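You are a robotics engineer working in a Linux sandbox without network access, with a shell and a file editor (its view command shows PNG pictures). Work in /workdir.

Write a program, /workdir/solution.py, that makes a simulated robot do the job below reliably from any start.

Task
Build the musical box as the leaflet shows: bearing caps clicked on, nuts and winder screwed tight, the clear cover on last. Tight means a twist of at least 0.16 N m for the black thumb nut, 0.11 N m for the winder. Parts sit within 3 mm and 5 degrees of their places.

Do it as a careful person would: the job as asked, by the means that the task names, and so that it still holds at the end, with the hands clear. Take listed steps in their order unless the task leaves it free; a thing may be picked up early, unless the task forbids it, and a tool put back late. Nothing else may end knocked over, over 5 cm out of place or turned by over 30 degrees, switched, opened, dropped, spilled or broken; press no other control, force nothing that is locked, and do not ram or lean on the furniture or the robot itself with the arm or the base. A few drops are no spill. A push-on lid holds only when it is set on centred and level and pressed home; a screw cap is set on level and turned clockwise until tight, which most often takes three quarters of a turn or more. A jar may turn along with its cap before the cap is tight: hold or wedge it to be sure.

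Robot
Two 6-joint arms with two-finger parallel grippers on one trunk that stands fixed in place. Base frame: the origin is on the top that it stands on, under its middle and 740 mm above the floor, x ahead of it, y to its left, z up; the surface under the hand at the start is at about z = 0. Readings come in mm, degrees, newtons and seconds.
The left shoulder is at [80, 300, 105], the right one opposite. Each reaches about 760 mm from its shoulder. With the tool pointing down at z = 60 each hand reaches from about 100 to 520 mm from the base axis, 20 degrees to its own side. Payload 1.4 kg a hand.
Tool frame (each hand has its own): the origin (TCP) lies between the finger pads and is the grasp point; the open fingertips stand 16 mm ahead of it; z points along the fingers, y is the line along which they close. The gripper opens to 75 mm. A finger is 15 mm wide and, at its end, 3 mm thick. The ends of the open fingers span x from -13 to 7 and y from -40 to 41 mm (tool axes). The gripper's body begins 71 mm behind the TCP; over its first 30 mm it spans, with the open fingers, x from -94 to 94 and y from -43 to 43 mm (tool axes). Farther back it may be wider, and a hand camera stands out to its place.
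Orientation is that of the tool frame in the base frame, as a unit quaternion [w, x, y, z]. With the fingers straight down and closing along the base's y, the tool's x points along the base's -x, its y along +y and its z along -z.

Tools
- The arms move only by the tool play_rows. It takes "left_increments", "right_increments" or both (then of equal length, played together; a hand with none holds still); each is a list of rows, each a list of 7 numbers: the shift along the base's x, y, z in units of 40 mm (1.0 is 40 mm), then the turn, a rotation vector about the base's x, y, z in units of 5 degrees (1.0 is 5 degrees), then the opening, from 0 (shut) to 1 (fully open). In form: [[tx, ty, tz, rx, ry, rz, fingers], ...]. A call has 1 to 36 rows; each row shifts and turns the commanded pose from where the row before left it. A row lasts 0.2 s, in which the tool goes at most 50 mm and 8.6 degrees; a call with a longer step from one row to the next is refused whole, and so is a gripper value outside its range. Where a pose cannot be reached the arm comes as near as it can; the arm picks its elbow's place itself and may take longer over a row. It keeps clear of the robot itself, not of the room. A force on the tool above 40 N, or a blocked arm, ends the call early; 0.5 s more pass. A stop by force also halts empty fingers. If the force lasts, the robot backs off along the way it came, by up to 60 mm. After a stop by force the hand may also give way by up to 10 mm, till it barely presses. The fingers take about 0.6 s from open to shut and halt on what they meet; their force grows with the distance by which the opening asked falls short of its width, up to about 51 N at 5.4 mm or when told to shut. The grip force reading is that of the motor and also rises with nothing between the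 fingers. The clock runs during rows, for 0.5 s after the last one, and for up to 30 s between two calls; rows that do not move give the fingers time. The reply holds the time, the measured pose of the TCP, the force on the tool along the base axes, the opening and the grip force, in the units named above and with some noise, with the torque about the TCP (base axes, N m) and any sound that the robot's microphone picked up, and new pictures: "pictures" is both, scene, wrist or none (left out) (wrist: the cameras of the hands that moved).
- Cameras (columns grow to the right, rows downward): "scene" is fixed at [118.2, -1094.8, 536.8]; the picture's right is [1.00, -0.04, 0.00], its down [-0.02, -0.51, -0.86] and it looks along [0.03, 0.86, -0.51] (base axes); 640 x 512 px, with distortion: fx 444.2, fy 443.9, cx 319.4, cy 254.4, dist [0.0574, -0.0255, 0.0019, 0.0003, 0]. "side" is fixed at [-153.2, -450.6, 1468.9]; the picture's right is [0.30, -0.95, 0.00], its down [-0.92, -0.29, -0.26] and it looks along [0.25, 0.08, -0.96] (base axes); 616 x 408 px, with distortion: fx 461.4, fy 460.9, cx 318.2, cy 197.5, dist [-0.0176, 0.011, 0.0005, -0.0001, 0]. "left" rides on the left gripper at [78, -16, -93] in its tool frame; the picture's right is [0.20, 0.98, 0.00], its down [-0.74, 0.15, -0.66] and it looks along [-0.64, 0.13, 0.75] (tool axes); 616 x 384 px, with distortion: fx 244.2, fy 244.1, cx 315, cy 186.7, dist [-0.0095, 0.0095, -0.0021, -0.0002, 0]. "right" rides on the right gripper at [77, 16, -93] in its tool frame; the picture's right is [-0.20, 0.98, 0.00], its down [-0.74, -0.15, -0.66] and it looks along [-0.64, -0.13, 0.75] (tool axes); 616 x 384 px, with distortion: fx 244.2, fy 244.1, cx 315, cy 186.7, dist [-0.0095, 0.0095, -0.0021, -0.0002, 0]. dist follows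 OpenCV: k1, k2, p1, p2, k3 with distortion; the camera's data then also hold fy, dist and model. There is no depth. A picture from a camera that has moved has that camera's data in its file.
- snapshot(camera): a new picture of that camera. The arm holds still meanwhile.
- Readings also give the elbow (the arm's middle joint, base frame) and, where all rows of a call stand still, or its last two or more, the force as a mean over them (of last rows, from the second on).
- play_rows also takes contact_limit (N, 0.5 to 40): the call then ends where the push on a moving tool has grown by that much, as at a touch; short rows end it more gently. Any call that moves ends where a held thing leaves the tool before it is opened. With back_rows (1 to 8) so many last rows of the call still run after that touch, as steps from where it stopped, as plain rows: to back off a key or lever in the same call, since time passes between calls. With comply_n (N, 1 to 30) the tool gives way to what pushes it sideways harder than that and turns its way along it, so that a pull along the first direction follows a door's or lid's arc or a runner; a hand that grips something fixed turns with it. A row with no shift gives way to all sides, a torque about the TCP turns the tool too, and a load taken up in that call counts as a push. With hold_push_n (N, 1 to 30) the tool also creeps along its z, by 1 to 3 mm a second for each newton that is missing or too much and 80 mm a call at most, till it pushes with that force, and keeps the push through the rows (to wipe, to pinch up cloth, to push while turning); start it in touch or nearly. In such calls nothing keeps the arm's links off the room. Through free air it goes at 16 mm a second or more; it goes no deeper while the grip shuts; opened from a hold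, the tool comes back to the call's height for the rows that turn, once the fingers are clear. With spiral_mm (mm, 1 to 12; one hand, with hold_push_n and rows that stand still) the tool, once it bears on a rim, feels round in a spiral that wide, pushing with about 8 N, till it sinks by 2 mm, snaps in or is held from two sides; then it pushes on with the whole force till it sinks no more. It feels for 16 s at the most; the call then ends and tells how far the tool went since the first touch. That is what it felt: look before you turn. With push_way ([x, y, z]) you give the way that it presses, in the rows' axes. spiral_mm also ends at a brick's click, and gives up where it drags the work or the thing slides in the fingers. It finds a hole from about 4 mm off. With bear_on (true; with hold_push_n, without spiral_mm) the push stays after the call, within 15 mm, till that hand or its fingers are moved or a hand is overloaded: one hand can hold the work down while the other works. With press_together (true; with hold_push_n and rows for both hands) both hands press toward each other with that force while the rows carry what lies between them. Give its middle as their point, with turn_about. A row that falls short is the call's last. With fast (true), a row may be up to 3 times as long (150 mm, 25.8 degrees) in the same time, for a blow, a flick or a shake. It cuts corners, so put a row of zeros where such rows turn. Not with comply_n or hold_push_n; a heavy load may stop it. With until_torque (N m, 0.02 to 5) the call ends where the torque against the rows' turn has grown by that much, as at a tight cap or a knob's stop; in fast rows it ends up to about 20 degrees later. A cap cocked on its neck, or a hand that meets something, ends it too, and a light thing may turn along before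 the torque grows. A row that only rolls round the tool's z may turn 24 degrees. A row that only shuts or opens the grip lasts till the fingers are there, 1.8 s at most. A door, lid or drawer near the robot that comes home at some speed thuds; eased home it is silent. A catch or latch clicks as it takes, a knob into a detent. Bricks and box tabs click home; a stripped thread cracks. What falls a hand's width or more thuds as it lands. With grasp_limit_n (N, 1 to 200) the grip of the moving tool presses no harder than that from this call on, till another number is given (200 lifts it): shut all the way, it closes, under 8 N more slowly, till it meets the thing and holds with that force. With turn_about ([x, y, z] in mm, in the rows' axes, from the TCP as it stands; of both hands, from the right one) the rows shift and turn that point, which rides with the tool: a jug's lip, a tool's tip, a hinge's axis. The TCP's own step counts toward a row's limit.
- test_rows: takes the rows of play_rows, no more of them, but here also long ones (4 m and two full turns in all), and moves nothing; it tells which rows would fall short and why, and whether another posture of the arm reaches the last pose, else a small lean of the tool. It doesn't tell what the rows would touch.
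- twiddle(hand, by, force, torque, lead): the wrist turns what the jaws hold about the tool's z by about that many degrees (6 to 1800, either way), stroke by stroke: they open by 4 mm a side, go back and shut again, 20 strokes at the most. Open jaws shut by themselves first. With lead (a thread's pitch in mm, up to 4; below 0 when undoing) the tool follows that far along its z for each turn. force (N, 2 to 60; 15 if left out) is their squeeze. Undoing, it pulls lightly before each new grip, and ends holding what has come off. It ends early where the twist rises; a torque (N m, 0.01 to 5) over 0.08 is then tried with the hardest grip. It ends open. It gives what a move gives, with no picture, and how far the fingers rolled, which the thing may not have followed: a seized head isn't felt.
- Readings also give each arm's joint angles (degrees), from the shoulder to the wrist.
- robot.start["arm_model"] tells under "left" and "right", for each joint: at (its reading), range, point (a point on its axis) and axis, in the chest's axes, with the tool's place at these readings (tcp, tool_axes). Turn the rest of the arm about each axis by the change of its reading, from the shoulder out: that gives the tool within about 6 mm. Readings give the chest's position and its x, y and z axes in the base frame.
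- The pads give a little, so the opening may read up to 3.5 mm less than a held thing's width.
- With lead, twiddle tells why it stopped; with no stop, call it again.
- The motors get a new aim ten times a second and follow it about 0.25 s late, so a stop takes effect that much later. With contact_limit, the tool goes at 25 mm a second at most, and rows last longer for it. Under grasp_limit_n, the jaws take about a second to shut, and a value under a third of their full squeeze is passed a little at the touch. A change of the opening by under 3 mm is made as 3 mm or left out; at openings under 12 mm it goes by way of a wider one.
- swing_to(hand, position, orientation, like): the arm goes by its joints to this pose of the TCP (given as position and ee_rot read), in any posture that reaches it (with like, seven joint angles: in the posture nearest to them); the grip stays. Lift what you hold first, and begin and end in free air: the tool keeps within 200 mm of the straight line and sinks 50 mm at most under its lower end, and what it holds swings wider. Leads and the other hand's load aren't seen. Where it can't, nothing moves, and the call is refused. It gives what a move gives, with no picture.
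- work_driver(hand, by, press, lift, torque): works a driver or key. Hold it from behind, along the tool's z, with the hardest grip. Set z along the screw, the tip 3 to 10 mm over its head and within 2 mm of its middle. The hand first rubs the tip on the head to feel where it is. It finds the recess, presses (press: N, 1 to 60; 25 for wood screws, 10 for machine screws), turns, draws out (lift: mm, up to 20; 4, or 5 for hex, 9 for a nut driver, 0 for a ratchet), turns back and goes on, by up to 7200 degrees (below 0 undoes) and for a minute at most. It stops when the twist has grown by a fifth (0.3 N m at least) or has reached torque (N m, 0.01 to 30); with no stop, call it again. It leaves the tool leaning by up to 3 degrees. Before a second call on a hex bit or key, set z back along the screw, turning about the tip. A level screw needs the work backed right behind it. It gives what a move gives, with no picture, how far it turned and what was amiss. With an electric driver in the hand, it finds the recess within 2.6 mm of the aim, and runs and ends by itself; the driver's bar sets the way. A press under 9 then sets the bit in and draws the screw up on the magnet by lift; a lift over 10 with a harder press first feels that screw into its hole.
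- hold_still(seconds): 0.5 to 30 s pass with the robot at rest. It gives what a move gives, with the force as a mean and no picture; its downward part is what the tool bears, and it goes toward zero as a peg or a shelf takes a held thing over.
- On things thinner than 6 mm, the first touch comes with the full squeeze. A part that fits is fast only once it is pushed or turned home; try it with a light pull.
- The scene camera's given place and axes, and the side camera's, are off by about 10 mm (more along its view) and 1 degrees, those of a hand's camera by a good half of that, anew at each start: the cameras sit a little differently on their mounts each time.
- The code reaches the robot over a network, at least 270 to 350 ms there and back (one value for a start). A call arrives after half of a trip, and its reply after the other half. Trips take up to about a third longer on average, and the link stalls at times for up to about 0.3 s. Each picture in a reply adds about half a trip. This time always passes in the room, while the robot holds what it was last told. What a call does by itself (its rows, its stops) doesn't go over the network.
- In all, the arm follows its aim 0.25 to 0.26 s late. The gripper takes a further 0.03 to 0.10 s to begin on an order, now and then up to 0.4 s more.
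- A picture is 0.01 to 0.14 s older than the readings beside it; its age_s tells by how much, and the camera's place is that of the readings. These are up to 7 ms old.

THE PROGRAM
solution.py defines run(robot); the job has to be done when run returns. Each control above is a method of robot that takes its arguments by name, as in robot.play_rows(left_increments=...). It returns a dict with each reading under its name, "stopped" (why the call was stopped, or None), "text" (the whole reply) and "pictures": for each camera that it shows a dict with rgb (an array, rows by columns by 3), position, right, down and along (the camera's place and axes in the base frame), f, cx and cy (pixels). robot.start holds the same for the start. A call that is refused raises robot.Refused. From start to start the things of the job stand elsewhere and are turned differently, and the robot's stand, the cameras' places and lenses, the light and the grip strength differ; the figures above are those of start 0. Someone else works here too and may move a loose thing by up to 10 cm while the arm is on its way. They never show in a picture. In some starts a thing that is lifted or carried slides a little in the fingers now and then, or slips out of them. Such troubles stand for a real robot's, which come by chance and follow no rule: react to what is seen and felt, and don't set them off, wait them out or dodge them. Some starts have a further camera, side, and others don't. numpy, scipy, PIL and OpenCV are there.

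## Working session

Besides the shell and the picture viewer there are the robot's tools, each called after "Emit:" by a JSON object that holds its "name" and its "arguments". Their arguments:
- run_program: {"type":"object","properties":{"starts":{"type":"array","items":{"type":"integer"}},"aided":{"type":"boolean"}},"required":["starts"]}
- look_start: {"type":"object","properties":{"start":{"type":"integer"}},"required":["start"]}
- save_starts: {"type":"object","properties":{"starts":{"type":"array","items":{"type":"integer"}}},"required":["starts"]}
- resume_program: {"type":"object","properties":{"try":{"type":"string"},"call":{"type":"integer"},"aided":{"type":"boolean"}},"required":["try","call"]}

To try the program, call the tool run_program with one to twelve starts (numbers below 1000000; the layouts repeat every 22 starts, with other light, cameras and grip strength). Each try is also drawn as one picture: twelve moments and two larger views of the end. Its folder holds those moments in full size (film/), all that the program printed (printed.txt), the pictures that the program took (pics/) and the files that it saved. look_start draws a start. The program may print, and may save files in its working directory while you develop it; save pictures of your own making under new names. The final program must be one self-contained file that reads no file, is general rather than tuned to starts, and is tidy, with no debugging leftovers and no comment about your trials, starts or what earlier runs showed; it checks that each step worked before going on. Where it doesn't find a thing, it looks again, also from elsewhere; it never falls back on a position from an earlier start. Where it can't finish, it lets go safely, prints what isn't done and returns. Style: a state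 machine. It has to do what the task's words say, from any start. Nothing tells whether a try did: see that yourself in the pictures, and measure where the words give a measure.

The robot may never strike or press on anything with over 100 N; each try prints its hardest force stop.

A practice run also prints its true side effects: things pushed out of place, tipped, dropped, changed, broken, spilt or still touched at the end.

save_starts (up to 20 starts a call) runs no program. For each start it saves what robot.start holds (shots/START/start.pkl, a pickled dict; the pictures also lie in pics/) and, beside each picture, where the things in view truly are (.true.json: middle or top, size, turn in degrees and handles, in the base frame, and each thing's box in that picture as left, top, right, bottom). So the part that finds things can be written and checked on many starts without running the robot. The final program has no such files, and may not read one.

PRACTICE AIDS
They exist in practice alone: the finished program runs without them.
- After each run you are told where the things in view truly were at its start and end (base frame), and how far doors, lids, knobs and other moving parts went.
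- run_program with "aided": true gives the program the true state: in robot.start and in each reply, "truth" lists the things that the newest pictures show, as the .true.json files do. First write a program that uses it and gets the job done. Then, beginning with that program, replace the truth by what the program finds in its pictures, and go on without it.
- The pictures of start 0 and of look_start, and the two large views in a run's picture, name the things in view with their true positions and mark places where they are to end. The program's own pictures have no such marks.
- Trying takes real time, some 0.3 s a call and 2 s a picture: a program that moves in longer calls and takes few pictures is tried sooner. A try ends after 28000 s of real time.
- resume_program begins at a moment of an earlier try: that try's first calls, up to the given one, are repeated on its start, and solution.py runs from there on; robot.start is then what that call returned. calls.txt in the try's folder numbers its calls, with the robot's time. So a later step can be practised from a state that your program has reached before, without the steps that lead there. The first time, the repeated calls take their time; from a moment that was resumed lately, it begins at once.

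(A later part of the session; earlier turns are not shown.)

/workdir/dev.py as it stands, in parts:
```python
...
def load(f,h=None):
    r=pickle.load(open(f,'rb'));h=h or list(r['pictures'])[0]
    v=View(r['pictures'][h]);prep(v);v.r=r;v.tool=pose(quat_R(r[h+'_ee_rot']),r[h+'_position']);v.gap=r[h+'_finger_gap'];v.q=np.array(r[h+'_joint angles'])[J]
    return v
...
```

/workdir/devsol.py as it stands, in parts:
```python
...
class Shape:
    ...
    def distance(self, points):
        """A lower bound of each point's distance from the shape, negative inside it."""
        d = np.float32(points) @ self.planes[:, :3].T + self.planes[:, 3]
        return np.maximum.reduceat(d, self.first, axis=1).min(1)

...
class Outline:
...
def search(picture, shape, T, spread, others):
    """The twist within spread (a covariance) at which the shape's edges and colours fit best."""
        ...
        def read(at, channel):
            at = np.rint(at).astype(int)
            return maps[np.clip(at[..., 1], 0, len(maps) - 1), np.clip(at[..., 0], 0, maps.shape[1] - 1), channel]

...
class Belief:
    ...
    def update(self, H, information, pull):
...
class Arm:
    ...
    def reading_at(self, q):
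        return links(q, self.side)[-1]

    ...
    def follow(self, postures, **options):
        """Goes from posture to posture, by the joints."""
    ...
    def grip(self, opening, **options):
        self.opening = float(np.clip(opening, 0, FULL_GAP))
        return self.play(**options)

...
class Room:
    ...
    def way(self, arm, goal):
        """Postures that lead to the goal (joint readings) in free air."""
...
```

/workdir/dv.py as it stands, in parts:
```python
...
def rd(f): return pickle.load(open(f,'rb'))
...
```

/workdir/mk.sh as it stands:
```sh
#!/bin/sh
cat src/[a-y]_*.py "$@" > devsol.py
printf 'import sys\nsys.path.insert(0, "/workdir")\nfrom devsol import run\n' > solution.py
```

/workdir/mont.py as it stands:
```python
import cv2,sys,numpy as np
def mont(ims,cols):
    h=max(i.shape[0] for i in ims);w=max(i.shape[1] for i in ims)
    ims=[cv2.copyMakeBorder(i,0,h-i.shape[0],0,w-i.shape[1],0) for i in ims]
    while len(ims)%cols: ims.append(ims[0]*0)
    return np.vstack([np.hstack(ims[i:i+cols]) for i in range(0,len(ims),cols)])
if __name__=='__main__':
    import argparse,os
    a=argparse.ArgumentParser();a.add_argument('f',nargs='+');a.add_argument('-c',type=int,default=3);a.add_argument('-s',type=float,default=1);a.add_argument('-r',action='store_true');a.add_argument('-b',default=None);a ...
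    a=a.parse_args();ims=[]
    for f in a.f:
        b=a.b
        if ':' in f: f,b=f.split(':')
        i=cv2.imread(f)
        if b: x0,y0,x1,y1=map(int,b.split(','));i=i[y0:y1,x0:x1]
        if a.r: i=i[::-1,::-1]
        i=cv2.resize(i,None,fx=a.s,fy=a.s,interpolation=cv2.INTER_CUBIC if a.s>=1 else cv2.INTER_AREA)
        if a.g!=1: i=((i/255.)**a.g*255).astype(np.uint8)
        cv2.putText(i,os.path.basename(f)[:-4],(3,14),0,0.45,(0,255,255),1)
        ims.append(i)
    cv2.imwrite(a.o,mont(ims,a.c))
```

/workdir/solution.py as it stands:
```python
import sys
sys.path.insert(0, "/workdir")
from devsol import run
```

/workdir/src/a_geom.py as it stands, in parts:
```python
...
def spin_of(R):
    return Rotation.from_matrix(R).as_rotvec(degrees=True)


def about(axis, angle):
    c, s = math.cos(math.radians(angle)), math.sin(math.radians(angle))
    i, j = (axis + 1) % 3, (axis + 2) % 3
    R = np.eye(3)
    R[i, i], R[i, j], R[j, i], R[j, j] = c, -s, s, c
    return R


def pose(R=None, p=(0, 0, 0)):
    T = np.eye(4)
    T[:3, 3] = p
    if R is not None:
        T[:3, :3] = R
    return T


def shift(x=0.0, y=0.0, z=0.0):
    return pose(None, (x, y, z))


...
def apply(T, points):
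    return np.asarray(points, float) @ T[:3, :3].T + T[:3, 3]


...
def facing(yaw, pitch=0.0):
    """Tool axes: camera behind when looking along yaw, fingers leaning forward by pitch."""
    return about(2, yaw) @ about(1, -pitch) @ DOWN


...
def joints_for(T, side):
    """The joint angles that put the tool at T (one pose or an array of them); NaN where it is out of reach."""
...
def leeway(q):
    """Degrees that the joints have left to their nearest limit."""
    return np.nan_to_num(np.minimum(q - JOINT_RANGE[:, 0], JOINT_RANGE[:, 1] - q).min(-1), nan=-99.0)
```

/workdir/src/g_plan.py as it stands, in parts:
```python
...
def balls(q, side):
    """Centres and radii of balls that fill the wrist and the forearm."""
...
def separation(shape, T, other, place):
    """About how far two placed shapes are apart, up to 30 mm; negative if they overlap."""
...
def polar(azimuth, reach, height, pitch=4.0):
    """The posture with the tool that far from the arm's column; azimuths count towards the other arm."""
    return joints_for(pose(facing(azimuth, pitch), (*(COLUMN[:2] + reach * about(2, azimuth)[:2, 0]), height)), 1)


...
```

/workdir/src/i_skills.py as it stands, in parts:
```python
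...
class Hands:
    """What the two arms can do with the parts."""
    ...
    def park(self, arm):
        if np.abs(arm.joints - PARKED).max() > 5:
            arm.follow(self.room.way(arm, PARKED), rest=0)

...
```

Emit:
{"name": "run_program", "arguments": {"starts": [0,5,7,8,19], "aided": true}}

```text
start 0: the program ran to its end; ended at 26 s after 8 calls; force stops 0; side effects: mb cylinder is still touched; picture: runs/011_start0/film.png
truly, at the start (base frame, mm): pinned cylinder middle [12.0, -473.0, 15.0], turned -144.0 degrees; steel comb middle [375.0, -400.0, 17.0], turned -90.0 degrees; copper clamp bar middle [436.0, -400.0, 16.0], turned -90.0 degrees; spring barrel middle [143.0, -504.0, 11.0], turned 92.0 degrees; governor wheel middle [359.0, -519.0, 9.0], turned 63.0 degrees; air brake middle [383.0, -308.0, 12.0], turned -179.0 degrees; clear cover middle [442.0, -123.0, 50.0], turned -89.0 degrees; bearing cap middle [300.0, -350.0, 5.0], turned -164.0 degrees; bearing cap middle [303.0, -402.0, 5.0], turned 122.0 degrees; black thumb nut middle [74.0, -601.0, 7.0], turned 31.0 degrees; black thumb nut middle [477.0, -471.0, 7.0], turned 171.0 degrees; winder middle [391.0, -599.0, 6.0], turned -48.0 degrees; front strip middle [403.0, 310.0, 12.0], turned -90.0 degrees; fall board middle [447.0, 310.0, 15.0], turned -90.0 degrees; black piano key middle [358.0, 285.0, 15.0], turned -180.0 degrees; black piano key middle [316.0, 285.0, 15.0], turned -180.0 degrees
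truly, at the end (base frame, mm): pinned cylinder middle [-17.0, -524.0, 15.0], turned -80.0 degrees; steel comb middle [375.0, -400.0, 17.0], turned -90.0 degrees; copper clamp bar middle [436.0, -400.0, 16.0], turned -90.0 degrees; spring barrel middle [143.0, -504.0, 11.0], turned 92.0 degrees; governor wheel middle [359.0, -519.0, 9.0], turned 63.0 degrees; air brake middle [383.0, -308.0, 12.0], turned -179.0 degrees; clear cover middle [442.0, -123.0, 50.0], turned -89.0 degrees; bearing cap middle [300.0, -350.0, 5.0], turned -164.0 degrees; bearing cap middle [303.0, -402.0, 5.0], turned 122.0 degrees; black thumb nut middle [74.0, -601.0, 7.0], turned 31.0 degrees; black thumb nut middle [477.0, -471.0, 7.0], turned 171.0 degrees; winder middle [391.0, -599.0, 6.0], turned -48.0 degrees; black piano key middle [232.0, 285.0, 15.0], turned -180.0 degrees; black piano key middle [190.0, 285.0, 15.0], turned -180.0 degrees; black piano key middle [274.0, 285.0, 15.0], turned -180.0 degrees; cylinder rest middle [220.0, -400.0, 7.0], turned -90.0 degrees
setback cylinder the fingers met something on their way down

start 5: the program ran to its end; ended at 183 s after 42 calls; force stops 0; side effects: none; picture: runs/011_start5/film.png
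truly, at the start (base frame, mm): pinned cylinder middle [314.0, -432.0, 15.0], turned 78.0 degrees; steel comb middle [429.0, -350.0, 17.0], turned -100.0 degrees; copper clamp bar middle [489.0, -360.0, 16.0], turned -100.0 degrees; spring barrel middle [165.0, -612.0, 11.0], turned -5.0 degrees; governor wheel middle [235.0, -501.0, 9.0], turned 169.0 degrees; air brake middle [452.0, -470.0, 12.0], turned 126.0 degrees; clear cover middle [448.0, -160.0, 50.0], turned -90.0 degrees; bearing cap middle [428.0, -550.0, 5.0], turned -15.0 degrees; bearing cap middle [152.0, -508.0, 5.0], turned 146.0 degrees; black thumb nut middle [355.0, -600.0, 7.0], turned 82.0 degrees; black thumb nut middle [302.0, -620.0, 7.0], turned 134.0 degrees; winder middle [141.0, -392.0, 6.0], turned 173.0 degrees; front strip middle [403.0, 310.0, 12.0], turned -90.0 degrees; fall board middle [447.0, 310.0, 15.0], turned -90.0 degrees; black piano key middle [358.0, 285.0, 15.0], turned -180.0 degrees; black piano key middle [316.0, 285.0, 15.0], turned -180.0 degrees
truly, at the end (base frame, mm): pinned cylinder middle [314.0, -432.0, 15.0], turned 78.0 degrees; steel comb middle [429.0, -350.0, 17.0], turned -100.0 degrees; copper clamp bar middle [489.0, -360.0, 16.0], turned -100.0 degrees; spring barrel middle [165.0, -612.0, 11.0], turned -5.0 degrees; governor wheel middle [235.0, -501.0, 9.0], turned 169.0 degrees; air brake middle [452.0, -470.0, 12.0], turned 126.0 degrees; clear cover middle [448.0, -160.0, 50.0], turned -90.0 degrees; bearing cap middle [428.0, -550.0, 5.0], turned -15.0 degrees; bearing cap middle [152.0, -508.0, 5.0], turned 146.0 degrees; black thumb nut middle [238.0, -133.0, 71.0], turned -150.0 degrees; black thumb nut middle [302.0, -620.0,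 7.0], turned 134.0 degrees; winder middle [141.0, -392.0, 6.0], turned 173.0 degrees; musical box base middle [274.0, -160.0, 37.0], turned -90.0 degrees; black piano key middle [232.0, 285.0, 15.0], turned -180.0 degrees; black piano key middle [190.0, 285.0, 15.0], turned -180.0 degrees; black piano key middle [274.0, 285.0, 15.0], turned -180.0 degrees

start 7: the program ran to its end; ended at 63 s after 26 calls; force stops 0; side effects: mb key is still touched; picture: runs/011_start7/film.png
truly, at the start (base frame, mm): pinned cylinder middle [244.0, -426.0, 20.0], turned -97.0 degrees; steel comb middle [346.0, -396.0, 17.0], turned -97.0 degrees; copper clamp bar middle [407.0, -403.0, 16.0], turned -97.0 degrees; spring barrel middle [91.0, -555.0, 11.0], turned 107.0 degrees; governor wheel middle [373.0, -511.0, 9.0], turned 114.0 degrees; air brake middle [220.0, -536.0, 12.0], turned -126.0 degrees; clear cover middle [439.0, -201.0, 50.0], turned -90.0 degrees; bearing cap middle [453.0, -464.0, 5.0], turned -1.0 degrees; bearing cap middle [160.0, -247.0, 5.0], turned -116.0 degrees; black thumb nut middle [273.0, -536.0, 7.0], turned 142.0 degrees; black thumb nut middle [313.0, -629.0, 7.0], turned 118.0 degrees; winder middle [352.0, -573.0, 6.0], turned -56.0 degrees; front strip middle [403.0, 310.0, 12.0], turned -90.0 degrees; fall board middle [447.0, 310.0, 15.0], turned -90.0 degrees; black piano key middle [358.0, 285.0, 15.0], turned -180.0 degrees; black piano key middle [316.0, 285.0, 15.0], turned -180.0 degrees
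truly, at the end (base frame, mm): pinned cylinder middle [244.0, -426.0, 20.0], turned -97.0 degrees; steel comb middle [346.0, -396.0, 17.0], turned -97.0 degrees; copper clamp bar middle [407.0, -403.0, 16.0], turned -97.0 degrees; spring barrel middle [251.0, -70.0, 45.0], turned 69.0 degrees; governor wheel middle [373.0, -511.0, 9.0], turned 114.0 degrees; air brake middle [220.0, -536.0, 12.0], turned -126.0 degrees; clear cover middle [439.0, -201.0, 50.0], turned -90.0 degrees; bearing cap middle [453.0, -464.0, 5.0], turned -1.0 degrees; bearing cap middle [160.0, -247.0, 5.0], turned -116.0 degrees; black thumb nut middle [273.0, -536.0, 7.0], turned 142.0 degrees; black thumb nut middle [313.0, -629.0, 7.0], turned 118.0 degrees; winder middle [349.0, -575.0, 35.0], turned -58.0 degrees; comb rest middle [366.0, -398.0, 7.0], turned -97.0 degrees; cylinder rest middle [244.0, -428.0, 7.0], turned -97.0 degrees; black piano key middle [232.0, 285.0, 15.0], turned -180.0 degrees; black piano key middle [274.0, 285.0, 15.0], turned -180.0 degrees
setback winder no free way for the arm

start 8: the program ran to its end; ended at 183 s after 35 calls; force stops 0; side effects: none; picture: runs/011_start8/film.png
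truly, at the start (base frame, mm): pinned cylinder middle [108.0, -475.0, 15.0], turned 173.0 degrees; steel comb middle [374.0, -404.0, 17.0], turned -90.0 degrees; copper clamp bar middle [435.0, -404.0, 16.0], turned -90.0 degrees; spring barrel middle [112.0, -553.0, 11.0], turned -48.0 degrees; governor wheel middle [295.0, -411.0, 9.0], turned 112.0 degrees; air brake middle [392.0, -613.0, 12.0], turned -142.0 degrees; clear cover middle [440.0, -137.0, 50.0], turned -91.0 degrees; bearing cap middle [262.0, -550.0, 5.0], turned -60.0 degrees; bearing cap middle [482.0, -478.0, 5.0], turned 33.0 degrees; black thumb nut middle [300.0, -349.0, 7.0], turned -74.0 degrees; black thumb nut middle [219.0, -493.0, 7.0], turned 96.0 degrees; winder middle [453.0, -304.0, 6.0], turned -56.0 degrees; front strip middle [403.0, 310.0, 12.0], turned -90.0 degrees; fall board middle [447.0, 310.0, 15.0], turned -90.0 degrees; black piano key middle [358.0, 285.0, 15.0], turned -180.0 degrees; black piano key middle [316.0, 285.0, 15.0], turned -180.0 degrees
truly, at the end (base frame, mm): pinned cylinder middle [108.0, -475.0, 15.0], turned 173.0 degrees; steel comb middle [374.0, -404.0, 17.0], turned -90.0 degrees; copper clamp bar middle [435.0, -404.0, 16.0], turned -90.0 degrees; spring barrel middle [112.0, -553.0, 11.0], turned -48.0 degrees; governor wheel middle [295.0, -411.0, 9.0], turned 112.0 degrees; air brake middle [392.0, -613.0, 12.0], turned -142.0 degrees; clear cover middle [440.0, -137.0, 50.0], turned -91.0 degrees; bearing cap middle [262.0, -550.0, 5.0], turned -60.0 degrees; bearing cap middle [482.0, -478.0, 5.0], turned 33.0 degrees; black thumb nut middle [238.0, -133.0, 71.0], turned -33.0 degrees; black thumb nut middle [219.0, -493.0, 7.0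], turned 96.0 degrees; winder middle [453.0, -304.0, 6.0], turned -56.0 degrees; musical box base middle [274.0, -160.0, 37.0], turned -90.0 degrees; black piano key middle [232.0, 285.0, 15.0], turned -180.0 degrees; black piano key middle [274.0, 285.0, 15.0], turned -180.0 degrees; black piano key middle [190.0, 285.0, 15.0], turned -180.0 degrees

start 19: the program ran to its end; ended at 171 s after 45 calls; force stops 0; side effects: none; picture: runs/011_start19/film.png
truly, at the start (base frame, mm): pinned cylinder middle [367.0, -617.0, 15.0], turned -12.0 degrees; steel comb middle [374.0, -382.0, 17.0], turned -91.0 degrees; copper clamp bar middle [435.0, -383.0, 16.0], turned -91.0 degrees; spring barrel middle [233.0, -527.0, 11.0], turned 177.0 degrees; governor wheel middle [131.0, -382.0, 9.0], turned -153.0 degrees; air brake middle [447.0, -476.0, 12.0], turned -67.0 degrees; clear cover middle [441.0, -185.0, 50.0], turned -88.0 degrees; bearing cap middle [392.0, -479.0, 5.0], turned 153.0 degrees; bearing cap middle [288.0, -521.0, 5.0], turned 178.0 degrees; black thumb nut middle [167.0, -589.0, 7.0], turned 115.0 degrees; black thumb nut middle [165.0, -234.0, 7.0], turned 7.0 degrees; winder middle [289.0, -357.0, 6.0], turned 38.0 degrees; front strip middle [403.0, 310.0, 12.0], turned -90.0 degrees; fall board middle [447.0, 310.0, 15.0], turned -90.0 degrees; black piano key middle [358.0, 285.0, 15.0], turned -180.0 degrees; black piano key middle [316.0, 285.0, 15.0], turned -180.0 degrees
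truly, at the end (base frame, mm): pinned cylinder middle [367.0, -617.0, 15.0], turned -12.0 degrees; steel comb middle [253.0, -165.0, 56.0], turned -90.0 degrees; copper clamp bar middle [239.0, -165.0, 61.0], turned 90.0 degrees; spring barrel middle [233.0, -527.0, 11.0], turned 177.0 degrees; governor wheel middle [131.0, -382.0, 9.0], turned -153.0 degrees; air brake middle [447.0, -476.0, 12.0], turned -67.0 degrees; clear cover middle [441.0, -185.0, 50.0], turned -88.0 degrees; bearing cap middle [392.0, -479.0, 5.0], turned 153.0 degrees; bearing cap middle [288.0, -521.0, 5.0], turned 178.0 degrees; black thumb nut middle [238.0, -133.0, 72.0], turned -102.0 degrees; black thumb nut middle [165.0, -234.0, 7.0], turned 7.0 degrees; winder middle [289.0, -357.0, 6.0], turned 38.0 degrees; musical box base middle [274.0, -160.0, 37.0], turned -90.0 degrees; black piano key middle [232.0, 285.0, 15.0], turned -180.0 degrees; black piano key middle [274.0, 285.0, 15.0], turned -180.0 degrees; black piano key middle [316.0, 285.0, 15.0], turned -180.0 degrees
```

```bash
cd /workdir; cut -c1-200 runs/011_start0/log.txt | tail -12; echo; grep -E "PLATE|table touch" runs/011_start*/log.txt; sed -n '/MARK nut0/,$p' runs/011_start5/log.txt | grep -v "^sight" | sed 's/stopped in row.*got//; s/, (\[302.*//' | cut -c1-330
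```

```text
sight base True sup 0.71 con 0.59 share 0.43 surp 1.5 [-1.37  1.08 -0.44  0.2   0.29  0.15]
#5 t16 r  n15 [   8.2  -89.3   -2.4   -6.4   14.5 -104.1] {'pictures': 'wrist'} -> p [256.2, -194.1, 136.9] F [0.9, 0.2, 1.1] M [-0.04, 0.02, 0.0] gap 74.9 0.0  
sight base True sup 0.63 con 0.68 share 0.72 surp 2.1 [ 0.42 -0.62 -0.06  0.04 -0.36 -0.32]
MARK cylinder0 5
== take cylinder right 3 True
#6 t21 r  n17 [-253.3 -296.6  -83.3    6.2   -8.3 -114.6] {'pictures': 'wrist'} -> p [3.7, -489.1, 53.9] F [0.1, -0.4, -0.8] M [0.02, 0.03, -0.02] gap 42.1 0.0  
sight cylinder False sup 0.06 con 0.04 share 0.64 surp 1.5 [ 0.32 -6.54 -0.37 -0.05 -0.27  3.17]
#7 t23 r  n2 [ -0.8  -2.  -10.2   0.1   0.1   0.6] {'pictures': 'wrist'} -> p [2.9, -492.0, 43.6] F [0.0, 0.2, -0.1] M [0.01, -0.06, 0.0] gap 42.1 0.0  
sight cylinder False sup 0.06 con 0.05 share 0.62 surp 2.0 [-0.01 -9.1   0.29 -0.12 -0.03  4.07]
#8 t25 r  n9 [ -0.8   0.4 -31.9  -0.    0.   -0. ] {'contact_limit': 5.0, 'pictures': 'wrist'} -> p [6.2, -489.3, 34.0] F [0.0, -0.4, 0.6] M [0.02, 0.06, 0.0] gap 42.1 0.1 STOP stopped in row 5 (right
table touch at [  -2.15 -454.96   15.19]
SETBACK the fingers met something on their way down

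runs/011_start0/log.txt:table touch at [  -2.15 -454.96   15.19]
runs/011_start19/log.txt:table touch at [ 181.06 -607.16    0.45]
runs/011_start5/log.txt:PLATE TOUCH 0 2.520331251794566
runs/011_start5/log.txt:PLATE TOUCH 0 2.1399796538809213
runs/011_start5/log.txt:PLATE TOUCH 25 0.9338389320127831
runs/011_start5/log.txt:PLATE TOUCH 25 0.9810799273513595
runs/011_start5/log.txt:PLATE TOUCH -25 10.421268903516605
runs/011_start5/log.txt:PLATE TOUCH -25 9.884917736941183
runs/011_start5/log.txt:PLATE TOUCH 44 0.5526966526101305
runs/011_start5/log.txt:PLATE TOUCH 44 0.5986058311946607
runs/011_start5/log.txt:table touch at [ 363.32 -619.73   -0.44]
runs/011_start7/log.txt:table touch at [  95.13 -524.17    0.59]
runs/011_start7/log.txt:table touch at [ 370.69 -589.4    -0.52]
runs/011_start8/log.txt:PLATE TOUCH 0 2.332517597512286
runs/011_start8/log.txt:PLATE TOUCH 0 1.9814264386412361
runs/011_start8/log.txt:PLATE TOUCH 25 1.5276954085850392
runs/011_start8/log.txt:PLATE TOUCH 25 1.4239548460893658
runs/011_start8/log.txt:PLATE TOUCH -25 9.273484003261608
runs/011_start8/log.txt:PLATE TOUCH -25 8.824539955890096
runs/011_start8/log.txt:PLATE TOUCH 44 0.7987532305705329
runs/011_start8/log.txt:PLATE TOUCH 44 0.5939600857200062
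runs/011_start8/log.txt:table touch at [ 321.26 -349.67    1.62]
MARK nut0 17
== take nut right 0 True
#18 t57 r  n31 [  60.1 -430.5  -40.6   14.1   73.6 -208.1] {'pictures': 'wrist'} -> p [356.9, -599.7, 47.6] F [0.2, 0.5, 0.5] M [0.02, 0.01, 0.03] gap 37.9 0.1  
#19 t59 r  n2 [ -0.7  -0.3 -12.8  -0.4  -0.   -1.6] {'pictures': 'wrist'} -> p [356.7, -599.8, 35.2] F [0.0, -0.2, 0.2] M [0.01, 0.01, 0.02] gap 37.9 0.0  
#20 t62 r  n8 [ -0.4  -0.2 -24.3  -0.1  -0.3  -0.1] {'contact_limit': 5.0, 'pictures': 'wrist'} -> p [356.0, -598.2, 17.4] F [-0.8, 0.1, 0.2] M [0.01, -0.02, 0.04] gap 37.9 0.0 STOP stopped in row 8 (right hand): the force on the tool changed by as muc 
table touch at [ 363.32 -619.73   -0.44]
#21 t63 r  n2 [ 0.4 -1.6  2.9 -0.1 -0.3 -0.6] {'contact_limit': 5.0} -> p [356.9, -600.5, 19.2] F [0.1, -0.1, -0.8] M [-0.03, -0.04, -0.01] gap 37.9 0.1  
take off [-0.04 -0.83 -1.11  0.14  0.1   0.24]
#22 t64 r  n1 [0. 0. 0. 0. 0. 0.]  -> p [357.0, -600.5, 19.3] F [1.0, -0.1, 0.7] M [0.0, -0.01, -0.01] gap 22.1 49.7  
gap 22.1 width 23
#23 t66 r  n3 [ 0.2 -0.1 29.9 -0.  -0.   0. ] {'pictures': 'wrist'} -> p [357.3, -601.0, 47.0] F [-0.4, -0.4, -0.5] M [-0.03, -0.01, -0.01] gap 22.1 49.7  
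truth [([356.0, -601.0, 34.0], 82.0, 0, [28.0, 41.0])
#24 t72 r  n21 [-21.6 312.6  71.8  -6.7  -2.8 164.9]  -> p [336.3, -286.9, 119.9] F [0.8, 0.0, 0.1] M [-0.02, 0.01, -0.04] gap 22.1 50.2  
#25 t77 r  n20 [-95.8 153.  -14.8 -15.4  -3.3 139.4] {'pictures': 'wrist'} -> p [240.4, -132.5, 107.0] F [-0.6, -0.5, -0.6] M [-0.03, 0.01, -0.03] gap 22.1 50.1  
#26 t79 r  n2 [  0.1  -2.  -12.5   0.1   0.1  -0.2] {'pictures': 'wrist'} -> p [239.7, -136.1, 95.7] F [0.3, 0.2, -0.2] M [0.03, -0.01, -0.02] gap 22.1 49.9  
#27 t80 r  n2 [ 1.1  1.1 -3.2  0.4  0.  -0.3]  -> p [241.5, -135.3, 92.4] F [0.3, -0.2, 0.4] M [-0.03, -0.01, 0.0] gap 22.1 49.8  
#28 t82 r  n2 [-0.7  0.3  0.1 -0.2 -0.1  0.3]  -> p [241.2, -135.6, 91.4] F [0.1, 1.2, 0.4] M [0.03, -0.02, -0.01] gap 22.1 50.0  
#29 t83 r  n2 [-0.4  0.6  1.1 -0.1 -0.1 -0. ]  -> p [241.0, -134.3, 92.2] F [0.5, -0.4, 0.2] M [-0.05, 0.0, 0.02] gap 22.1 49.8  
truth [([239.0, -133.0, 81.0], 28.0, 1, [74.0, 87.0])
  offset nut [ 0.19  0.75 13.36] [0.18 0.11 0.26]
scale [0.01]
#30 t85 r  n8 [ -0.4  -0.8 -13.3  -0.2  -0.1  -0.3] {'contact_limit': 5, 'pictures': 'wrist'} -> p [240.7, -135.3, 85.6] F [0.1, -0.1, -1.4] M [0.17, -0.09, 0.06] gap 22.1 49.6 STOP stopped in row 6 (right hand): the force on the tool changed by as muc 
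  offset nut [ 0.2  -0.28  6.77] [-0.19 -0.64  0.13]
truth [([238.0, -133.0, 74.0], 28.0, 0, [68.0, 81.0])
MARK nutin 30
#31 t88 r  n8 [ -0.5  -0.5   0.5  -0.   -0.1 -50. ] {'hold_push_n': 4, 'pictures': 'wrist'} -> p [239.7, -136.3, 85.5] F [-0.9, 0.2, 2.3] M [-0.07, 0.07, 0.01] gap 22.1 50.0  
  offset nut [ 0.   -0.96  6.35] [ -0.34  -0.59 -49.24]
truth [([238.0, -133.0, 74.0], -21.0, 0, [68.0, 81.0])
#32 t90 r  n4 [ 0.  0.  5.  0. -0. -0.] {'contact_limit': 4} -> p [239.2, -135.7, 85.8] F [-0.8, 0.6, -0.5] M [-0.06, -0.05, 0.02] gap 22.1 50.1 STOP stopped in row 3 (right hand): the force on the tool changed by as muc 
  offset nut [-0.55 -0.39  6.64] [ -0.55  -0.44 -49.91]
#33 t92 r  n8 [ -0.6   0.3   0.2  -0.   -0.1 -50. ] {'hold_push_n': 4, 'pictures': 'wrist'} -> p [238.6, -135.8, 85.5] F [-1.9, 0.3, 3.5] M [-0.05, -0.06, 0.02] gap 22.1 50.0  
  offset nut [-0.42 -0.81  6.24] [  0.03  -0.18 -99.79]
truth [([238.0, -133.0, 74.0], -71.0, 0, [68.0, 81.0])
#34 t94 r  n4 [ 0.1  0.   5.   0.  -0.  -0. ] {'contact_limit': 4} -> p [237.7, -135.2, 85.5] F [0.6, -0.7, -0.6] M [0.08, 0.1, 0.01] gap 22.1 50.1 STOP stopped in row 4 (right hand): the force on the tool changed by as muc 
  offset nut [-1.36 -0.21  6.24] [ -0.1   -0.16 -99.79]
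#35 t97 r  n8 [ -0.3   0.6  -0.2  -0.1  -0.1 -50. ] {'hold_push_n': 4, 'pictures': 'wrist'} -> p [237.7, -134.4, 84.9] F [0.0, -0.6, 3.1] M [0.16, -0.04, 0.0] gap 22.1 50.4  
  offset nut [-1.14 -0.06  5.85] [  -0.26   -0.17 -149.63]
truth [([238.0, -133.0, 74.0], -121.0, 0, [67.0, 80.0])
#36 t98 r  n4 [ 0.1  0.   5.   0.  -0.   0. ] {'contact_limit': 4} -> p [237.5, -134.2, 85.2] F [0.2, 0.0, 0.7] M [0.05, -0.02, 0.02] gap 22.1 49.8 STOP stopped in row 3 (right hand): the force on the tool changed by as muc 
  offset nut [-1.37  0.14  6.15] [  -0.41   -0.14 -149.51]
#37 t101 r  n8 [  0.1   0.3  -0.5  -0.1  -0.1 -50. ] {'hold_push_n': 4, 'pictures': 'wrist'} -> p [238.3, -133.5, 84.4] F [0.8, 0.6, 3.1] M [0.03, -0.12, 0.02] gap 22.0 50.1  
  offset nut [-0.77  0.56  5.84] [  0.45  -0.14 160.51]
truth [([238.0, -133.0, 74.0], -170.0, 0, [67.0, 80.0])
#38 t102 r  n4 [ 0.1  0.   5.   0.  -0.   0. ] {'contact_limit': 4} -> p [238.5, -133.4, 84.6] F [0.3, 0.9, 0.4] M [0.11, -0.16, -0.03] gap 22.0 50.0 STOP stopped in row 3 (right hand): the force on the tool changed by as muc 
  offset nut [-0.6   0.67  6.04] [  0.61  -0.17 160.41]
#39 t130 r twiddle n0  {'hand': 'right', 'by': 360, 'force': 25, 'lead': 1.0} -> p [239.2, -134.1, 82.6] F [0.0, 0.0, 0.1] M [0.02, 0.0, 0.0] gap 35.0 0.1  fingers rolled: 360.0 | strokes: 3
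  offset nut [0.15 0.06 4.04] [  0.69  -0.69 161.13]
#40 t132 r  n1 [0. 0. 0. 0. 0. 0.] {'pictures': 'wrist'} -> p [239.3, -134.2, 82.6] F [0.4, 1.4, 0.0] M [0.02, 0.01, -0.03] gap 35.0 0.1  
truth [([238.0, -133.0, 73.0], -166.0, 0, [67.0, 80.0])
tool [ -0.32  -0.07  20.64  -0.85   0.42 161.06]
#41 t182 r twiddle n0  {'hand': 'right', 'by': 720, 'force': 25, 'lead': 1.0, 'torque': 0.2} -> p [238.7, -134.8, 78.7] F [0.2, 0.7, 0.2] M [-0.01, 0.01, 0.0] gap 35.2 0.0  fingers rolled: 720.0 | strokes: 5
  offset nut [-0.17 -0.73  0.13] [ -0.22  -0.19 162.  ]
#42 t183 r  n1 [0. 0. 0. 0. 0. 0.] {'pictures': 'wrist'} -> p [238.6, -134.8, 78.7] F [1.0, 1.2, 0.1] M [-0.01, 0.01, -0.01] gap 35.2 0.0  
truth [([238.0, -133.0, 71.0], -150.0, 0, [65.0, 78.0])
tool [  0.12   0.69  16.73   0.01   0.23 162.04]
```

```bash
cd /workdir; for s in 8 19; do sed -n '/MARK nut0/,$p' runs/011_start$s/log.txt | grep -v "^sight" | sed 's/stopped in row.*got//; s/, (\[\(219\|165\).*//' | cut -c1-400 | tail -24; echo; done
```

```text
#28 t74 r  n2 [-0.8 -0.5 -0.1  0.   0.1 -0. ]  -> p [233.1, -124.3, 95.0] F [0.8, -0.9, 0.3] M [0.0, 0.04, -0.01] gap 22.0 50.6  
truth [([239.0, -133.0, 82.0], 155.0, 1, [76.0, 89.0])
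  offset nut [ 0.24  0.39 13.53] [-0.   -0.05  0.02]
scale [-0.01]
#29 t76 r  n8 [ -0.3  -0.4 -13.5   0.    0.1  -0. ] {'contact_limit': 5, 'pictures': 'wrist'} -> p [233.2, -124.9, 87.0] F [0.5, 0.7, -0.1] M [-0.12, 0.13, -0.02] gap 22.0 49.8 STOP stopped in row 7 (right hand): the force on the tool changed by as muc 
  offset nut [ 0.48 -0.11  5.51] [ 0.17 -0.32  0.02]
truth [([239.0, -133.0, 74.0], 155.0, 0, [68.0, 81.0])
MARK nutin 29
#30 t94 r  n2 [0. 0. 0. 0. 0. 0.] {'hold_push_n': 5, 'spiral_mm': 2.5, 'push_way': [0, 0, -1], 'pictures': 'wrist'} -> p [232.1, -125.1, 85.6] F [-0.2, -0.3, 4.6] M [-0.13, 0.17, 0.03] gap 22.0 50.7  the right tool went since the first touch: [0.0, -0.2, -1.1]
  offset nut [-0.38 -0.05  3.96] [ 1.08 -0.99  0.25]
truth [([239.0, -133.0, 74.0], 157.0, 0, [68.0, 81.0])
#31 t100 r  n28 [   5.4   -4.6   -0.2    2.9    5.5 -199.9] {'hold_push_n': 4, 'pictures': 'wrist'} -> p [237.6, -129.9, 85.1] F [0.6, 1.1, 5.8] M [-0.16, 0.13, 0.01] gap 22.0 50.1  
  offset nut [-0.42  0.18  3.62] [ -0.13  -1.48 159.98]
truth [([239.0, -133.0, 74.0], -43.0, 0, [67.0, 80.0])
#32 t129 r twiddle n0  {'hand': 'right', 'by': 360, 'force': 25, 'lead': 1.0} -> p [234.6, -126.6, 85.2] F [0.4, -0.6, 0.5] M [0.0, -0.01, 0.0] gap 35.2 0.1  fingers rolled: 360.0 | strokes: 3
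  offset nut [-3.27  2.77  3.77] [ -0.55   0.79 160.38]
#33 t130 r  n1 [0. 0. 0. 0. 0. 0.] {'pictures': 'wrist'} -> p [234.6, -126.6, 85.2] F [0.6, 0.2, -0.9] M [-0.03, -0.01, 0.01] gap 35.2 0.0  
truth [([238.0, -133.0, 73.0], -41.0, 0, [67.0, 80.0])
tool [  2.18  -0.62  20.99  -0.49  -0.15 160.37]
#34 t182 r twiddle n0  {'hand': 'right', 'by': 720, 'force': 25, 'lead': 1.0, 'torque': 0.2} -> p [234.4, -126.1, 86.8] F [-0.8, 0.7, 0.4] M [0.01, -0.02, -0.01] gap 35.0 0.1  fingers rolled: 720.0 | strokes: 5
  offset nut [-3.52  3.23  5.41] [ -0.35   0.91 160.89]
#35 t183 r  n1 [0. 0. 0. 0. 0. 0.] {'pictures': 'wrist'} -> p [234.4, -126.1, 86.8] F [-0.2, 0.0, 1.1] M [-0.03, -0.03, -0.01] gap 35.0 0.1  
truth [([238.0, -133.0, 71.0], -33.0, 0, [65.0, 78.0])
tool [  2.56  -0.98  22.62  -0.63  -0.35 160.88]

#35 t85 r  n4 [ 0.1  0.5 30.1 -0.  -0.   0. ] {'pictures': 'wrist'} -> p [170.5, -581.5, 50.1] F [-0.7, 0.4, 0.4] M [0.01, 0.01, 0.0] gap 22.1 55.2  
truth [([167.0, -589.0, 38.0], 115.0, 0, [31.0, 44.0])
#36 t90 r  n20 [ 69.8 443.6  53.7  -7.   -2.1 135.5] {'pictures': 'wrist'} -> p [239.9, -138.4, 104.9] F [1.0, 1.0, 0.6] M [0.02, 0.0, 0.0] gap 22.1 54.9  
#37 t92 r  n2 [  1.1   0.  -11.1  -0.2  -0.1  -0.3] {'pictures': 'wrist'} -> p [240.5, -138.7, 93.1] F [0.1, -0.1, -0.2] M [0.01, -0.01, 0.02] gap 22.1 54.8  
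#38 t94 r  n2 [ 0.6  0.3 -1.3 -0.1 -0.3 -0.3]  -> p [241.6, -138.1, 91.6] F [-0.3, -0.6, 0.7] M [0.02, 0.03, 0.0] gap 22.1 54.7  
#39 t95 r  n2 [-0.5 -0.3  0.2  0.2  0.   0.2]  -> p [241.6, -138.1, 91.6] F [0.4, 0.2, 0.6] M [0.02, -0.02, 0.02] gap 22.1 55.0  
#40 t96 r  n2 [-0.5 -0.3  0.2  0.2  0.   0.2]  -> p [240.8, -139.0, 91.4] F [0.5, 0.5, 0.7] M [0.02, 0.02, 0.0] gap 22.1 55.3  
truth [([238.0, -134.0, 81.0], -110.0, 1, [75.0, 88.0])
  offset nut [-0.28 -0.55 13.36] [ 0.12 -0.11  0.28]
scale [0.01]
#41 t98 r  n8 [  0.3   0.7 -13.3  -0.1   0.1  -0.3] {'contact_limit': 5, 'pictures': 'wrist'} -> p [241.5, -138.8, 84.2] F [-0.5, -0.3, 0.9] M [0.04, -0.02, -0.01] gap 22.1 54.4 STOP stopped in row 7 (right hand): the force on the tool changed by as muc 
  offset nut [ 0.45 -0.47  6.15] [ 0.01 -0.08 -0.08]
truth [([238.0, -133.0, 74.0], -110.0, 0, [68.0, 81.0])
MARK nutin 41
#42 t118 r twiddle n0  {'hand': 'right', 'by': 360, 'force': 25, 'lead': 1.0} -> p [241.4, -138.6, 83.3] F [-0.3, -1.0, 0.1] M [0.03, -0.02, 0.04] gap 35.4 0.0  fingers rolled: 360.0 | strokes: 3
  offset nut [-1.53 -0.9   4.02] [  -4.19    2.7  -179.51]
#43 t119 r  n1 [0. 0. 0. 0. 0. 0.] {'pictures': 'wrist'} -> p [241.4, -138.6, 83.3] F [0.4, 0.9, 0.1] M [0.05, 0.0, 0.0] gap 35.4 0.2  
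truth [([238.0, -133.0, 73.0], -109.0, 0, [67.0, 80.0])
tool [  -1.51    1.39   21.33    2.79   -0.32 -179.6 ]
#44 t170 r twiddle n0  {'hand': 'right', 'by': 720, 'force': 25, 'lead': 1.0, 'torque': 0.2} -> p [240.9, -138.3, 81.3] F [-1.0, 0.4, -1.0] M [-0.02, -0.03, 0.04] gap 35.2 0.0  fingers rolled: 720.0 | strokes: 5
  offset nut [-2.12 -0.55  2.01] [  -4.37    3.35 -177.39]
#45 t171 r  n1 [0. 0. 0. 0. 0. 0.] {'pictures': 'wrist'} -> p [240.9, -138.3, 81.3] F [0.4, 0.7, -0.4] M [0.0, 0.03, -0.01] gap 35.2 0.0  
truth [([238.0, -133.0, 72.0], -102.0, 0, [65.0, 78.0])
tool [  -0.92    1.29   19.31    3.19   -0.92 -177.49]
```

```bash
cd /workdir; grep -n "meet the robot" runs/010_start*/log.txt | cut -c1-700 | head -3; cat > exp4.py <<'E'
def run(robot):
    s=int(os.getcwd().split('start')[-1]);H=Hands(robot);B=H.belief;R,L=H.arms;rng=np.random.default_rng(s);out=[]
    H.park(L);R.follow([polar(20,260,150)]);R.grip(40)
    while len(out)<170:
        z=rng.uniform(12,110);pitch=rng.uniform(-35,45) if rng.random()<.8 else -62
        if pitch==-62: z=80
        Rm=facing(rng.uniform(-180,180),pitch)
        if s%2: a=rng.uniform(-60,50);c=np.array([0,0,z]);u=about(2,a)[:,0];rs=np.arange(330,20,-8.)
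        else: a=rng.uniform(-140,140);c=np.array([60,-300,z]);u=about(2,a)[:,0];rs=np.arange(260,20,-7.)
        Ts=np.array([pose(Rm,c+u*r) for r in rs]);ok=leeway(joints_for(Ts,1))>2
        if ok.sum()<10: continue
        i=int(np.argmax(ok));n=int(np.argmin(np.r_[ok[i:],False]));Ts=Ts[i:i+n][-24:]
        if n<10: continue
        q=joints_for(Ts[0],1);way=[R.reading]+[R.reading_at(R.joints+(q-R.joints)*k/12) for k in range(1,12)]+list(Ts)
        rows=[[*map(float,(b[:3,3]-a[:3,3])/40),*map(float,spin_of(b[:3,:3]@a[:3,:3].T)/5),40/75] for a,b in zip(way,way[1:])]
        try: r=robot.test_rows(right_increments=rows)
        except robot.Refused as e: r=str(e)
        out.append((np.array(way[1:]),{k:v for k,v in r.items() if k!='pictures'} if isinstance(r,dict) else r))
    pickle.dump(out,open('scan.pkl','wb'))
E
./mk.sh devhook.py exp4.py
```

```text
runs/010_start5/log.txt:67:#31 t87 r  n8 [ -2.6  -8.   -6.5  50.2 -13.7  -0.3]  -> p [121.9, -89.1, 46.6] F [0.6, 0.7, 0.8] M [0.01, -0.01, -0.02] gap 30.0 0.0  right hand out of reach, approached as far as the arm can: row 6 (row 6: the arm would meet the robot's body; short by 1.0 mm and 4.0 degrees)
```

Emit:
{"name": "run_program", "arguments": {"starts": [0,5]}}

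```text
start 0: the program ran to its end; ended at 63 s after 173 calls; force stops 0; side effects: none; picture: runs/012_start0/film.png
truly, at the start (base frame, mm): pinned cylinder middle [12.0, -473.0, 15.0], turned -144.0 degrees; steel comb middle [375.0, -400.0, 17.0], turned -90.0 degrees; copper clamp bar middle [436.0, -400.0, 16.0], turned -90.0 degrees; spring barrel middle [143.0, -504.0, 11.0], turned 92.0 degrees; governor wheel middle [359.0, -519.0, 9.0], turned 63.0 degrees; air brake middle [383.0, -308.0, 12.0], turned -179.0 degrees; clear cover middle [442.0, -123.0, 50.0], turned -89.0 degrees; bearing cap middle [300.0, -350.0, 5.0], turned -164.0 degrees; bearing cap middle [303.0, -402.0, 5.0], turned 122.0 degrees; black thumb nut middle [74.0, -601.0, 7.0], turned 31.0 degrees; black thumb nut middle [477.0, -471.0, 7.0], turned 171.0 degrees; winder middle [391.0, -599.0, 6.0], turned -48.0 degrees; front strip middle [403.0, 310.0, 12.0], turned -90.0 degrees; fall board middle [447.0, 310.0, 15.0], turned -90.0 degrees; black piano key middle [358.0, 285.0, 15.0], turned -180.0 degrees; black piano key middle [316.0, 285.0, 15.0], turned -180.0 degrees
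truly, at the end (base frame, mm): pinned cylinder middle [12.0, -473.0, 15.0], turned -144.0 degrees; steel comb middle [375.0, -400.0, 17.0], turned -90.0 degrees; copper clamp bar middle [436.0, -400.0, 16.0], turned -90.0 degrees; spring barrel middle [143.0, -504.0, 11.0], turned 92.0 degrees; governor wheel middle [359.0, -519.0, 9.0], turned 63.0 degrees; air brake middle [383.0, -308.0, 12.0], turned -179.0 degrees; clear cover middle [442.0, -123.0, 50.0], turned -89.0 degrees; bearing cap middle [300.0, -350.0, 5.0], turned -164.0 degrees; bearing cap middle [303.0, -402.0, 5.0], turned 122.0 degrees; black thumb nut middle [74.0, -601.0, 7.0], turned 31.0 degrees; black thumb nut middle [477.0, -471.0, 7.0], turned 171.0 degrees; winder middle [391.0, -599.0, 6.0], turned -48.0 degrees; musical box base middle [275.0, -160.0, 37.0], turned -90.0 degrees; black piano key middle [232.0, 285.0, 15.0], turned -180.0 degrees; black piano key middle [190.0, 285.0, 15.0], turned -180.0 degrees; black piano key middle [274.0, 285.0, 15.0], turned -180.0 degrees

start 5: the program ran to its end; ended at 79 s after 173 calls; force stops 0; side effects: none; picture: runs/012_start5/film.png
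truly, at the start (base frame, mm): pinned cylinder middle [314.0, -432.0, 15.0], turned 78.0 degrees; steel comb middle [429.0, -350.0, 17.0], turned -100.0 degrees; copper clamp bar middle [489.0, -360.0, 16.0], turned -100.0 degrees; spring barrel middle [165.0, -612.0, 11.0], turned -5.0 degrees; governor wheel middle [235.0, -501.0, 9.0], turned 169.0 degrees; air brake middle [452.0, -470.0, 12.0], turned 126.0 degrees; clear cover middle [448.0, -160.0, 50.0], turned -90.0 degrees; bearing cap middle [428.0, -550.0, 5.0], turned -15.0 degrees; bearing cap middle [152.0, -508.0, 5.0], turned 146.0 degrees; black thumb nut middle [355.0, -600.0, 7.0], turned 82.0 degrees; black thumb nut middle [302.0, -620.0, 7.0], turned 134.0 degrees; winder middle [141.0, -392.0, 6.0], turned 173.0 degrees; front strip middle [403.0, 310.0, 12.0], turned -90.0 degrees; fall board middle [447.0, 310.0, 15.0], turned -90.0 degrees; black piano key middle [358.0, 285.0, 15.0], turned -180.0 degrees; black piano key middle [316.0, 285.0, 15.0], turned -180.0 degrees
truly, at the end (base frame, mm): pinned cylinder middle [314.0, -432.0, 15.0], turned 78.0 degrees; steel comb middle [429.0, -350.0, 17.0], turned -100.0 degrees; copper clamp bar middle [489.0, -360.0, 16.0], turned -100.0 degrees; spring barrel middle [165.0, -612.0, 11.0], turned -5.0 degrees; governor wheel middle [235.0, -501.0, 9.0], turned 169.0 degrees; air brake middle [452.0, -470.0, 12.0], turned 126.0 degrees; clear cover middle [448.0, -160.0, 50.0], turned -90.0 degrees; bearing cap middle [428.0, -550.0, 5.0], turned -15.0 degrees; bearing cap middle [152.0, -508.0, 5.0], turned 146.0 degrees; black thumb nut middle [355.0, -600.0, 7.0], turned 82.0 degrees; black thumb nut middle [302.0, -620.0, 7.0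], turned 134.0 degrees; winder middle [141.0, -392.0, 6.0], turned 173.0 degrees; musical box base middle [275.0, -160.0, 37.0], turned -90.0 degrees; black piano key middle [232.0, 285.0, 15.0], turned -180.0 degrees; black piano key middle [274.0, 285.0, 15.0], turned -180.0 degrees; black piano key middle [190.0, 285.0, 15.0], turned -180.0 degrees
```

```bash
cd /workdir; python3 - <<'E'
import pickle
from collections import Counter
import re
for s in(0,5):
    o=pickle.load(open(f'runs/012_start{s}/scan.pkl','rb'))
    for T,r in o[:4]: print(len(T),r if isinstance(r,str) else {k:str(v)[:900] for k,v in r.items()})
    c=Counter()
    for T,r in o:
        t=r if isinstance(r,str) else r['text']
        c.update(set(re.findall(r'row \d+: ([a-zA-Z][^;)\d]*)',t)))
    print(c)
E
```

```text
35 {'stopped': 'None', 'text': "right hand would fall short: row 10, 11, 12, 13, 14, 15, 16, 17, 18, 19, 20, 21, 22, 23, 24, 25, 26, 27, 28, 29, 30, 31, 32, 33, 34, 35 (row 10: the arm would meet the robot's body; short by 15.0 mm and 11.0 degrees; no clear posture reaches the last pose from here)", 'right hand would fall short': "row 10, 11, 12, 13, 14, 15, 16, 17, 18, 19, 20, 21, 22, 23, 24, 25, 26, 27, 28, 29, 30, 31, 32, 33, 34, 35 (row 10: the arm would meet the robot's body; short by 15.0 mm and 11.0 degrees; no clear posture reaches the last pose from here)"}
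25 {'stopped': 'None', 'text': "right hand would fall short: row 9, 10, 11, 12 (row 9: the arm would meet the robot's body; short by 13.0 mm and 1.0 degrees; another posture of the arm reaches the last pose)", 'right hand would fall short': "row 9, 10, 11, 12 (row 9: the arm would meet the robot's body; short by 13.0 mm and 1.0 degrees; another posture of the arm reaches the last pose)"}
22 {'stopped': 'None', 'text': "right hand would fall short: row 12, 13, 14, 15, 16, 17, 18, 19, 20, 21, 22 (row 12: the arm would meet the robot's body; short by 7.0 mm and 2.0 degrees; no clear posture reaches the last pose from here)", 'right hand would fall short': "row 12, 13, 14, 15, 16, 17, 18, 19, 20, 21, 22 (row 12: the arm would meet the robot's body; short by 7.0 mm and 2.0 degrees; no clear posture reaches the last pose from here)"}
35 {'stopped': 'None', 'text': "right hand would fall short: row 25, 26, 27, 28, 29, 30, 31, 32, 33, 34, 35 (row 25: the arm would meet the robot's body; short by 7.0 mm and 0.0 degrees; no clear posture reaches the last pose from here)", 'right hand would fall short': "row 25, 26, 27, 28, 29, 30, 31, 32, 33, 34, 35 (row 25: the arm would meet the robot's body; short by 7.0 mm and 0.0 degrees; no clear posture reaches the last pose from here)"}
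Counter({"the arm would meet the robot's body": 163})
35 {'stopped': 'None', 'text': "right hand would fall short: row 11, 12, 13, 14, 15, 16, 17, 18, 19, 20, 21, 22, 23, 24, 25, 26, 27, 28, 29, 30, 31, 32, 33, 34, 35 (row 11: the arm would meet the robot's body; short by 5.0 mm and 3.0 degrees; no clear posture reaches the last pose from here)", 'right hand would fall short': "row 11, 12, 13, 14, 15, 16, 17, 18, 19, 20, 21, 22, 23, 24, 25, 26, 27, 28, 29, 30, 31, 32, 33, 34, 35 (row 11: the arm would meet the robot's body; short by 5.0 mm and 3.0 degrees; no clear posture reaches the last pose from here)"}
35 {'stopped': 'None', 'text': "right hand would fall short: row 32, 33, 34, 35 (row 32: the arm would meet the robot's body; short by 8.0 mm and 0.0 degrees; no clear posture reaches the last pose from here)", 'right hand would fall short': "row 32, 33, 34, 35 (row 32: the arm would meet the robot's body; short by 8.0 mm and 0.0 degrees; no clear posture reaches the last pose from here)"}
35 {'stopped': 'None', 'text': "right hand would fall short: row 31, 32, 33, 34, 35 (row 31: the arm would meet the robot's body; short by 5.0 mm and 0.0 degrees; no clear posture reaches the last pose from here)", 'right hand would fall short': "row 31, 32, 33, 34, 35 (row 31: the arm would meet the robot's body; short by 5.0 mm and 0.0 degrees; no clear posture reaches the last pose from here)"}
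29 {'stopped': 'None', 'text': "right hand would fall short: row 26, 27, 28, 29 (row 26: the arm would meet the robot's body; short by 6.0 mm and 0.0 degrees; no clear posture reaches the last pose from here)", 'right hand would fall short': "row 26, 27, 28, 29 (row 26: the arm would meet the robot's body; short by 6.0 mm and 0.0 degrees; no clear posture reaches the last pose from here)"}
Counter({"the arm would meet the robot's body": 150})
```

```bash
cd /workdir; cat > t14.py <<'E'
exec(open('dv.py').read());import re
D=[]
for s in(0,5):
    for Ts,r in rd(f'runs/012_start{s}/scan.pkl'):
        m=re.search(r"\(row (\d+): the arm would meet",r['text'])
        if m and int(m[1])>2: i=int(m[1])-1;D.append((s,Ts[i-1],Ts[i],Ts[:i]))
        elif not m: D.append((s,Ts[-1],None,Ts))
pickle.dump(D,open('v/scan.pkl','wb'))
def parts(T,shape,place):
    q=joints_for(T,1);c,r=balls(q,1)
    return [min(separation(FINGER_SHAPES[s],T@shift(y=20*s),shape,place) for s in(1,-1)),separation(PALM,T,shape,place),separation(CAMERA,T,shape,place),*(shape.distance(apply(inv(place),c))-r)[:6]]
import matplotlib
E
sed -i '/import matplotlib/d' t14.py; cat >> t14.py <<'E'
for s,shape,place in((0,PILLAR,shift(60,-300)),(5,POLE,np.eye(4))):
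    rows=[(np.array(parts(b,shape,place)),b) for ss,a,b,_ in D if ss==s and b is not None and not np.isnan(joints_for(b,1)).any()]
    print(s,len(rows))
    for k in range(9):
        v=[p[k] for p,b in rows if np.argmin(p)==k]
        if v: print(['finger','palm','cam','b0','wrist','m1','m2','b4','bend'][k],len(v),np.percentile(v,[0,10,30,50,70,90,100]).round())
E
python3 t14.py; python3 - <<'E'
import cv2
a=cv2.imread('/workdir/runs/012_start0/film/'+sorted(__import__('os').listdir('/workdir/runs/012_start0/film'))[3]);print(a.shape)
a=cv2.imread('/workdir/shots/3/pics/000_scene.png');b=cv2.imread('/workdir/start0/pics/000_side.png')
a=cv2.resize(a[60:400,100:500],None,fx=2.3,fy=2.3,interpolation=cv2.INTER_CUBIC);b=cv2.resize(b[100:408,80:400],(int(320*782/308),782),interpolation=cv2.INTER_CUBIC)
import numpy as np;cv2.imwrite('/workdir/v/m.png',np.hstack([a[:782],b]))
E
```

```text
0 163
finger 52 [-10.   1.   9.  19.  30.  30.  30.]
palm 67 [-20. -12.  -8.  -4.   0.   7.  18.]
cam 32 [-33. -20.  -9.  -3.   4.  12.  17.]
m1 12 [-58. -39. -14. -12.  -7.  -3.   7.]
5 150
finger 19 [-10.  -6.  12.  30.  30.  30.  30.]
palm 51 [-30. -29. -27. -23. -17.  -9.  -0.]
cam 44 [-30. -30. -29. -28. -25. -12.  -5.]
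b0 4 [-41. -39. -33. -30. -26. -25. -24.]
wrist 1 [-42. -42. -42. -42. -42. -42. -42.]
m1 6 [-52. -44. -33. -28. -27. -24. -21.]
m2 14 [-54. -48. -42. -33. -19. -12.  29.]
bend 11 [-47. -46. -35. -33. -22.   9.  18.]
(400, 640, 3)
```

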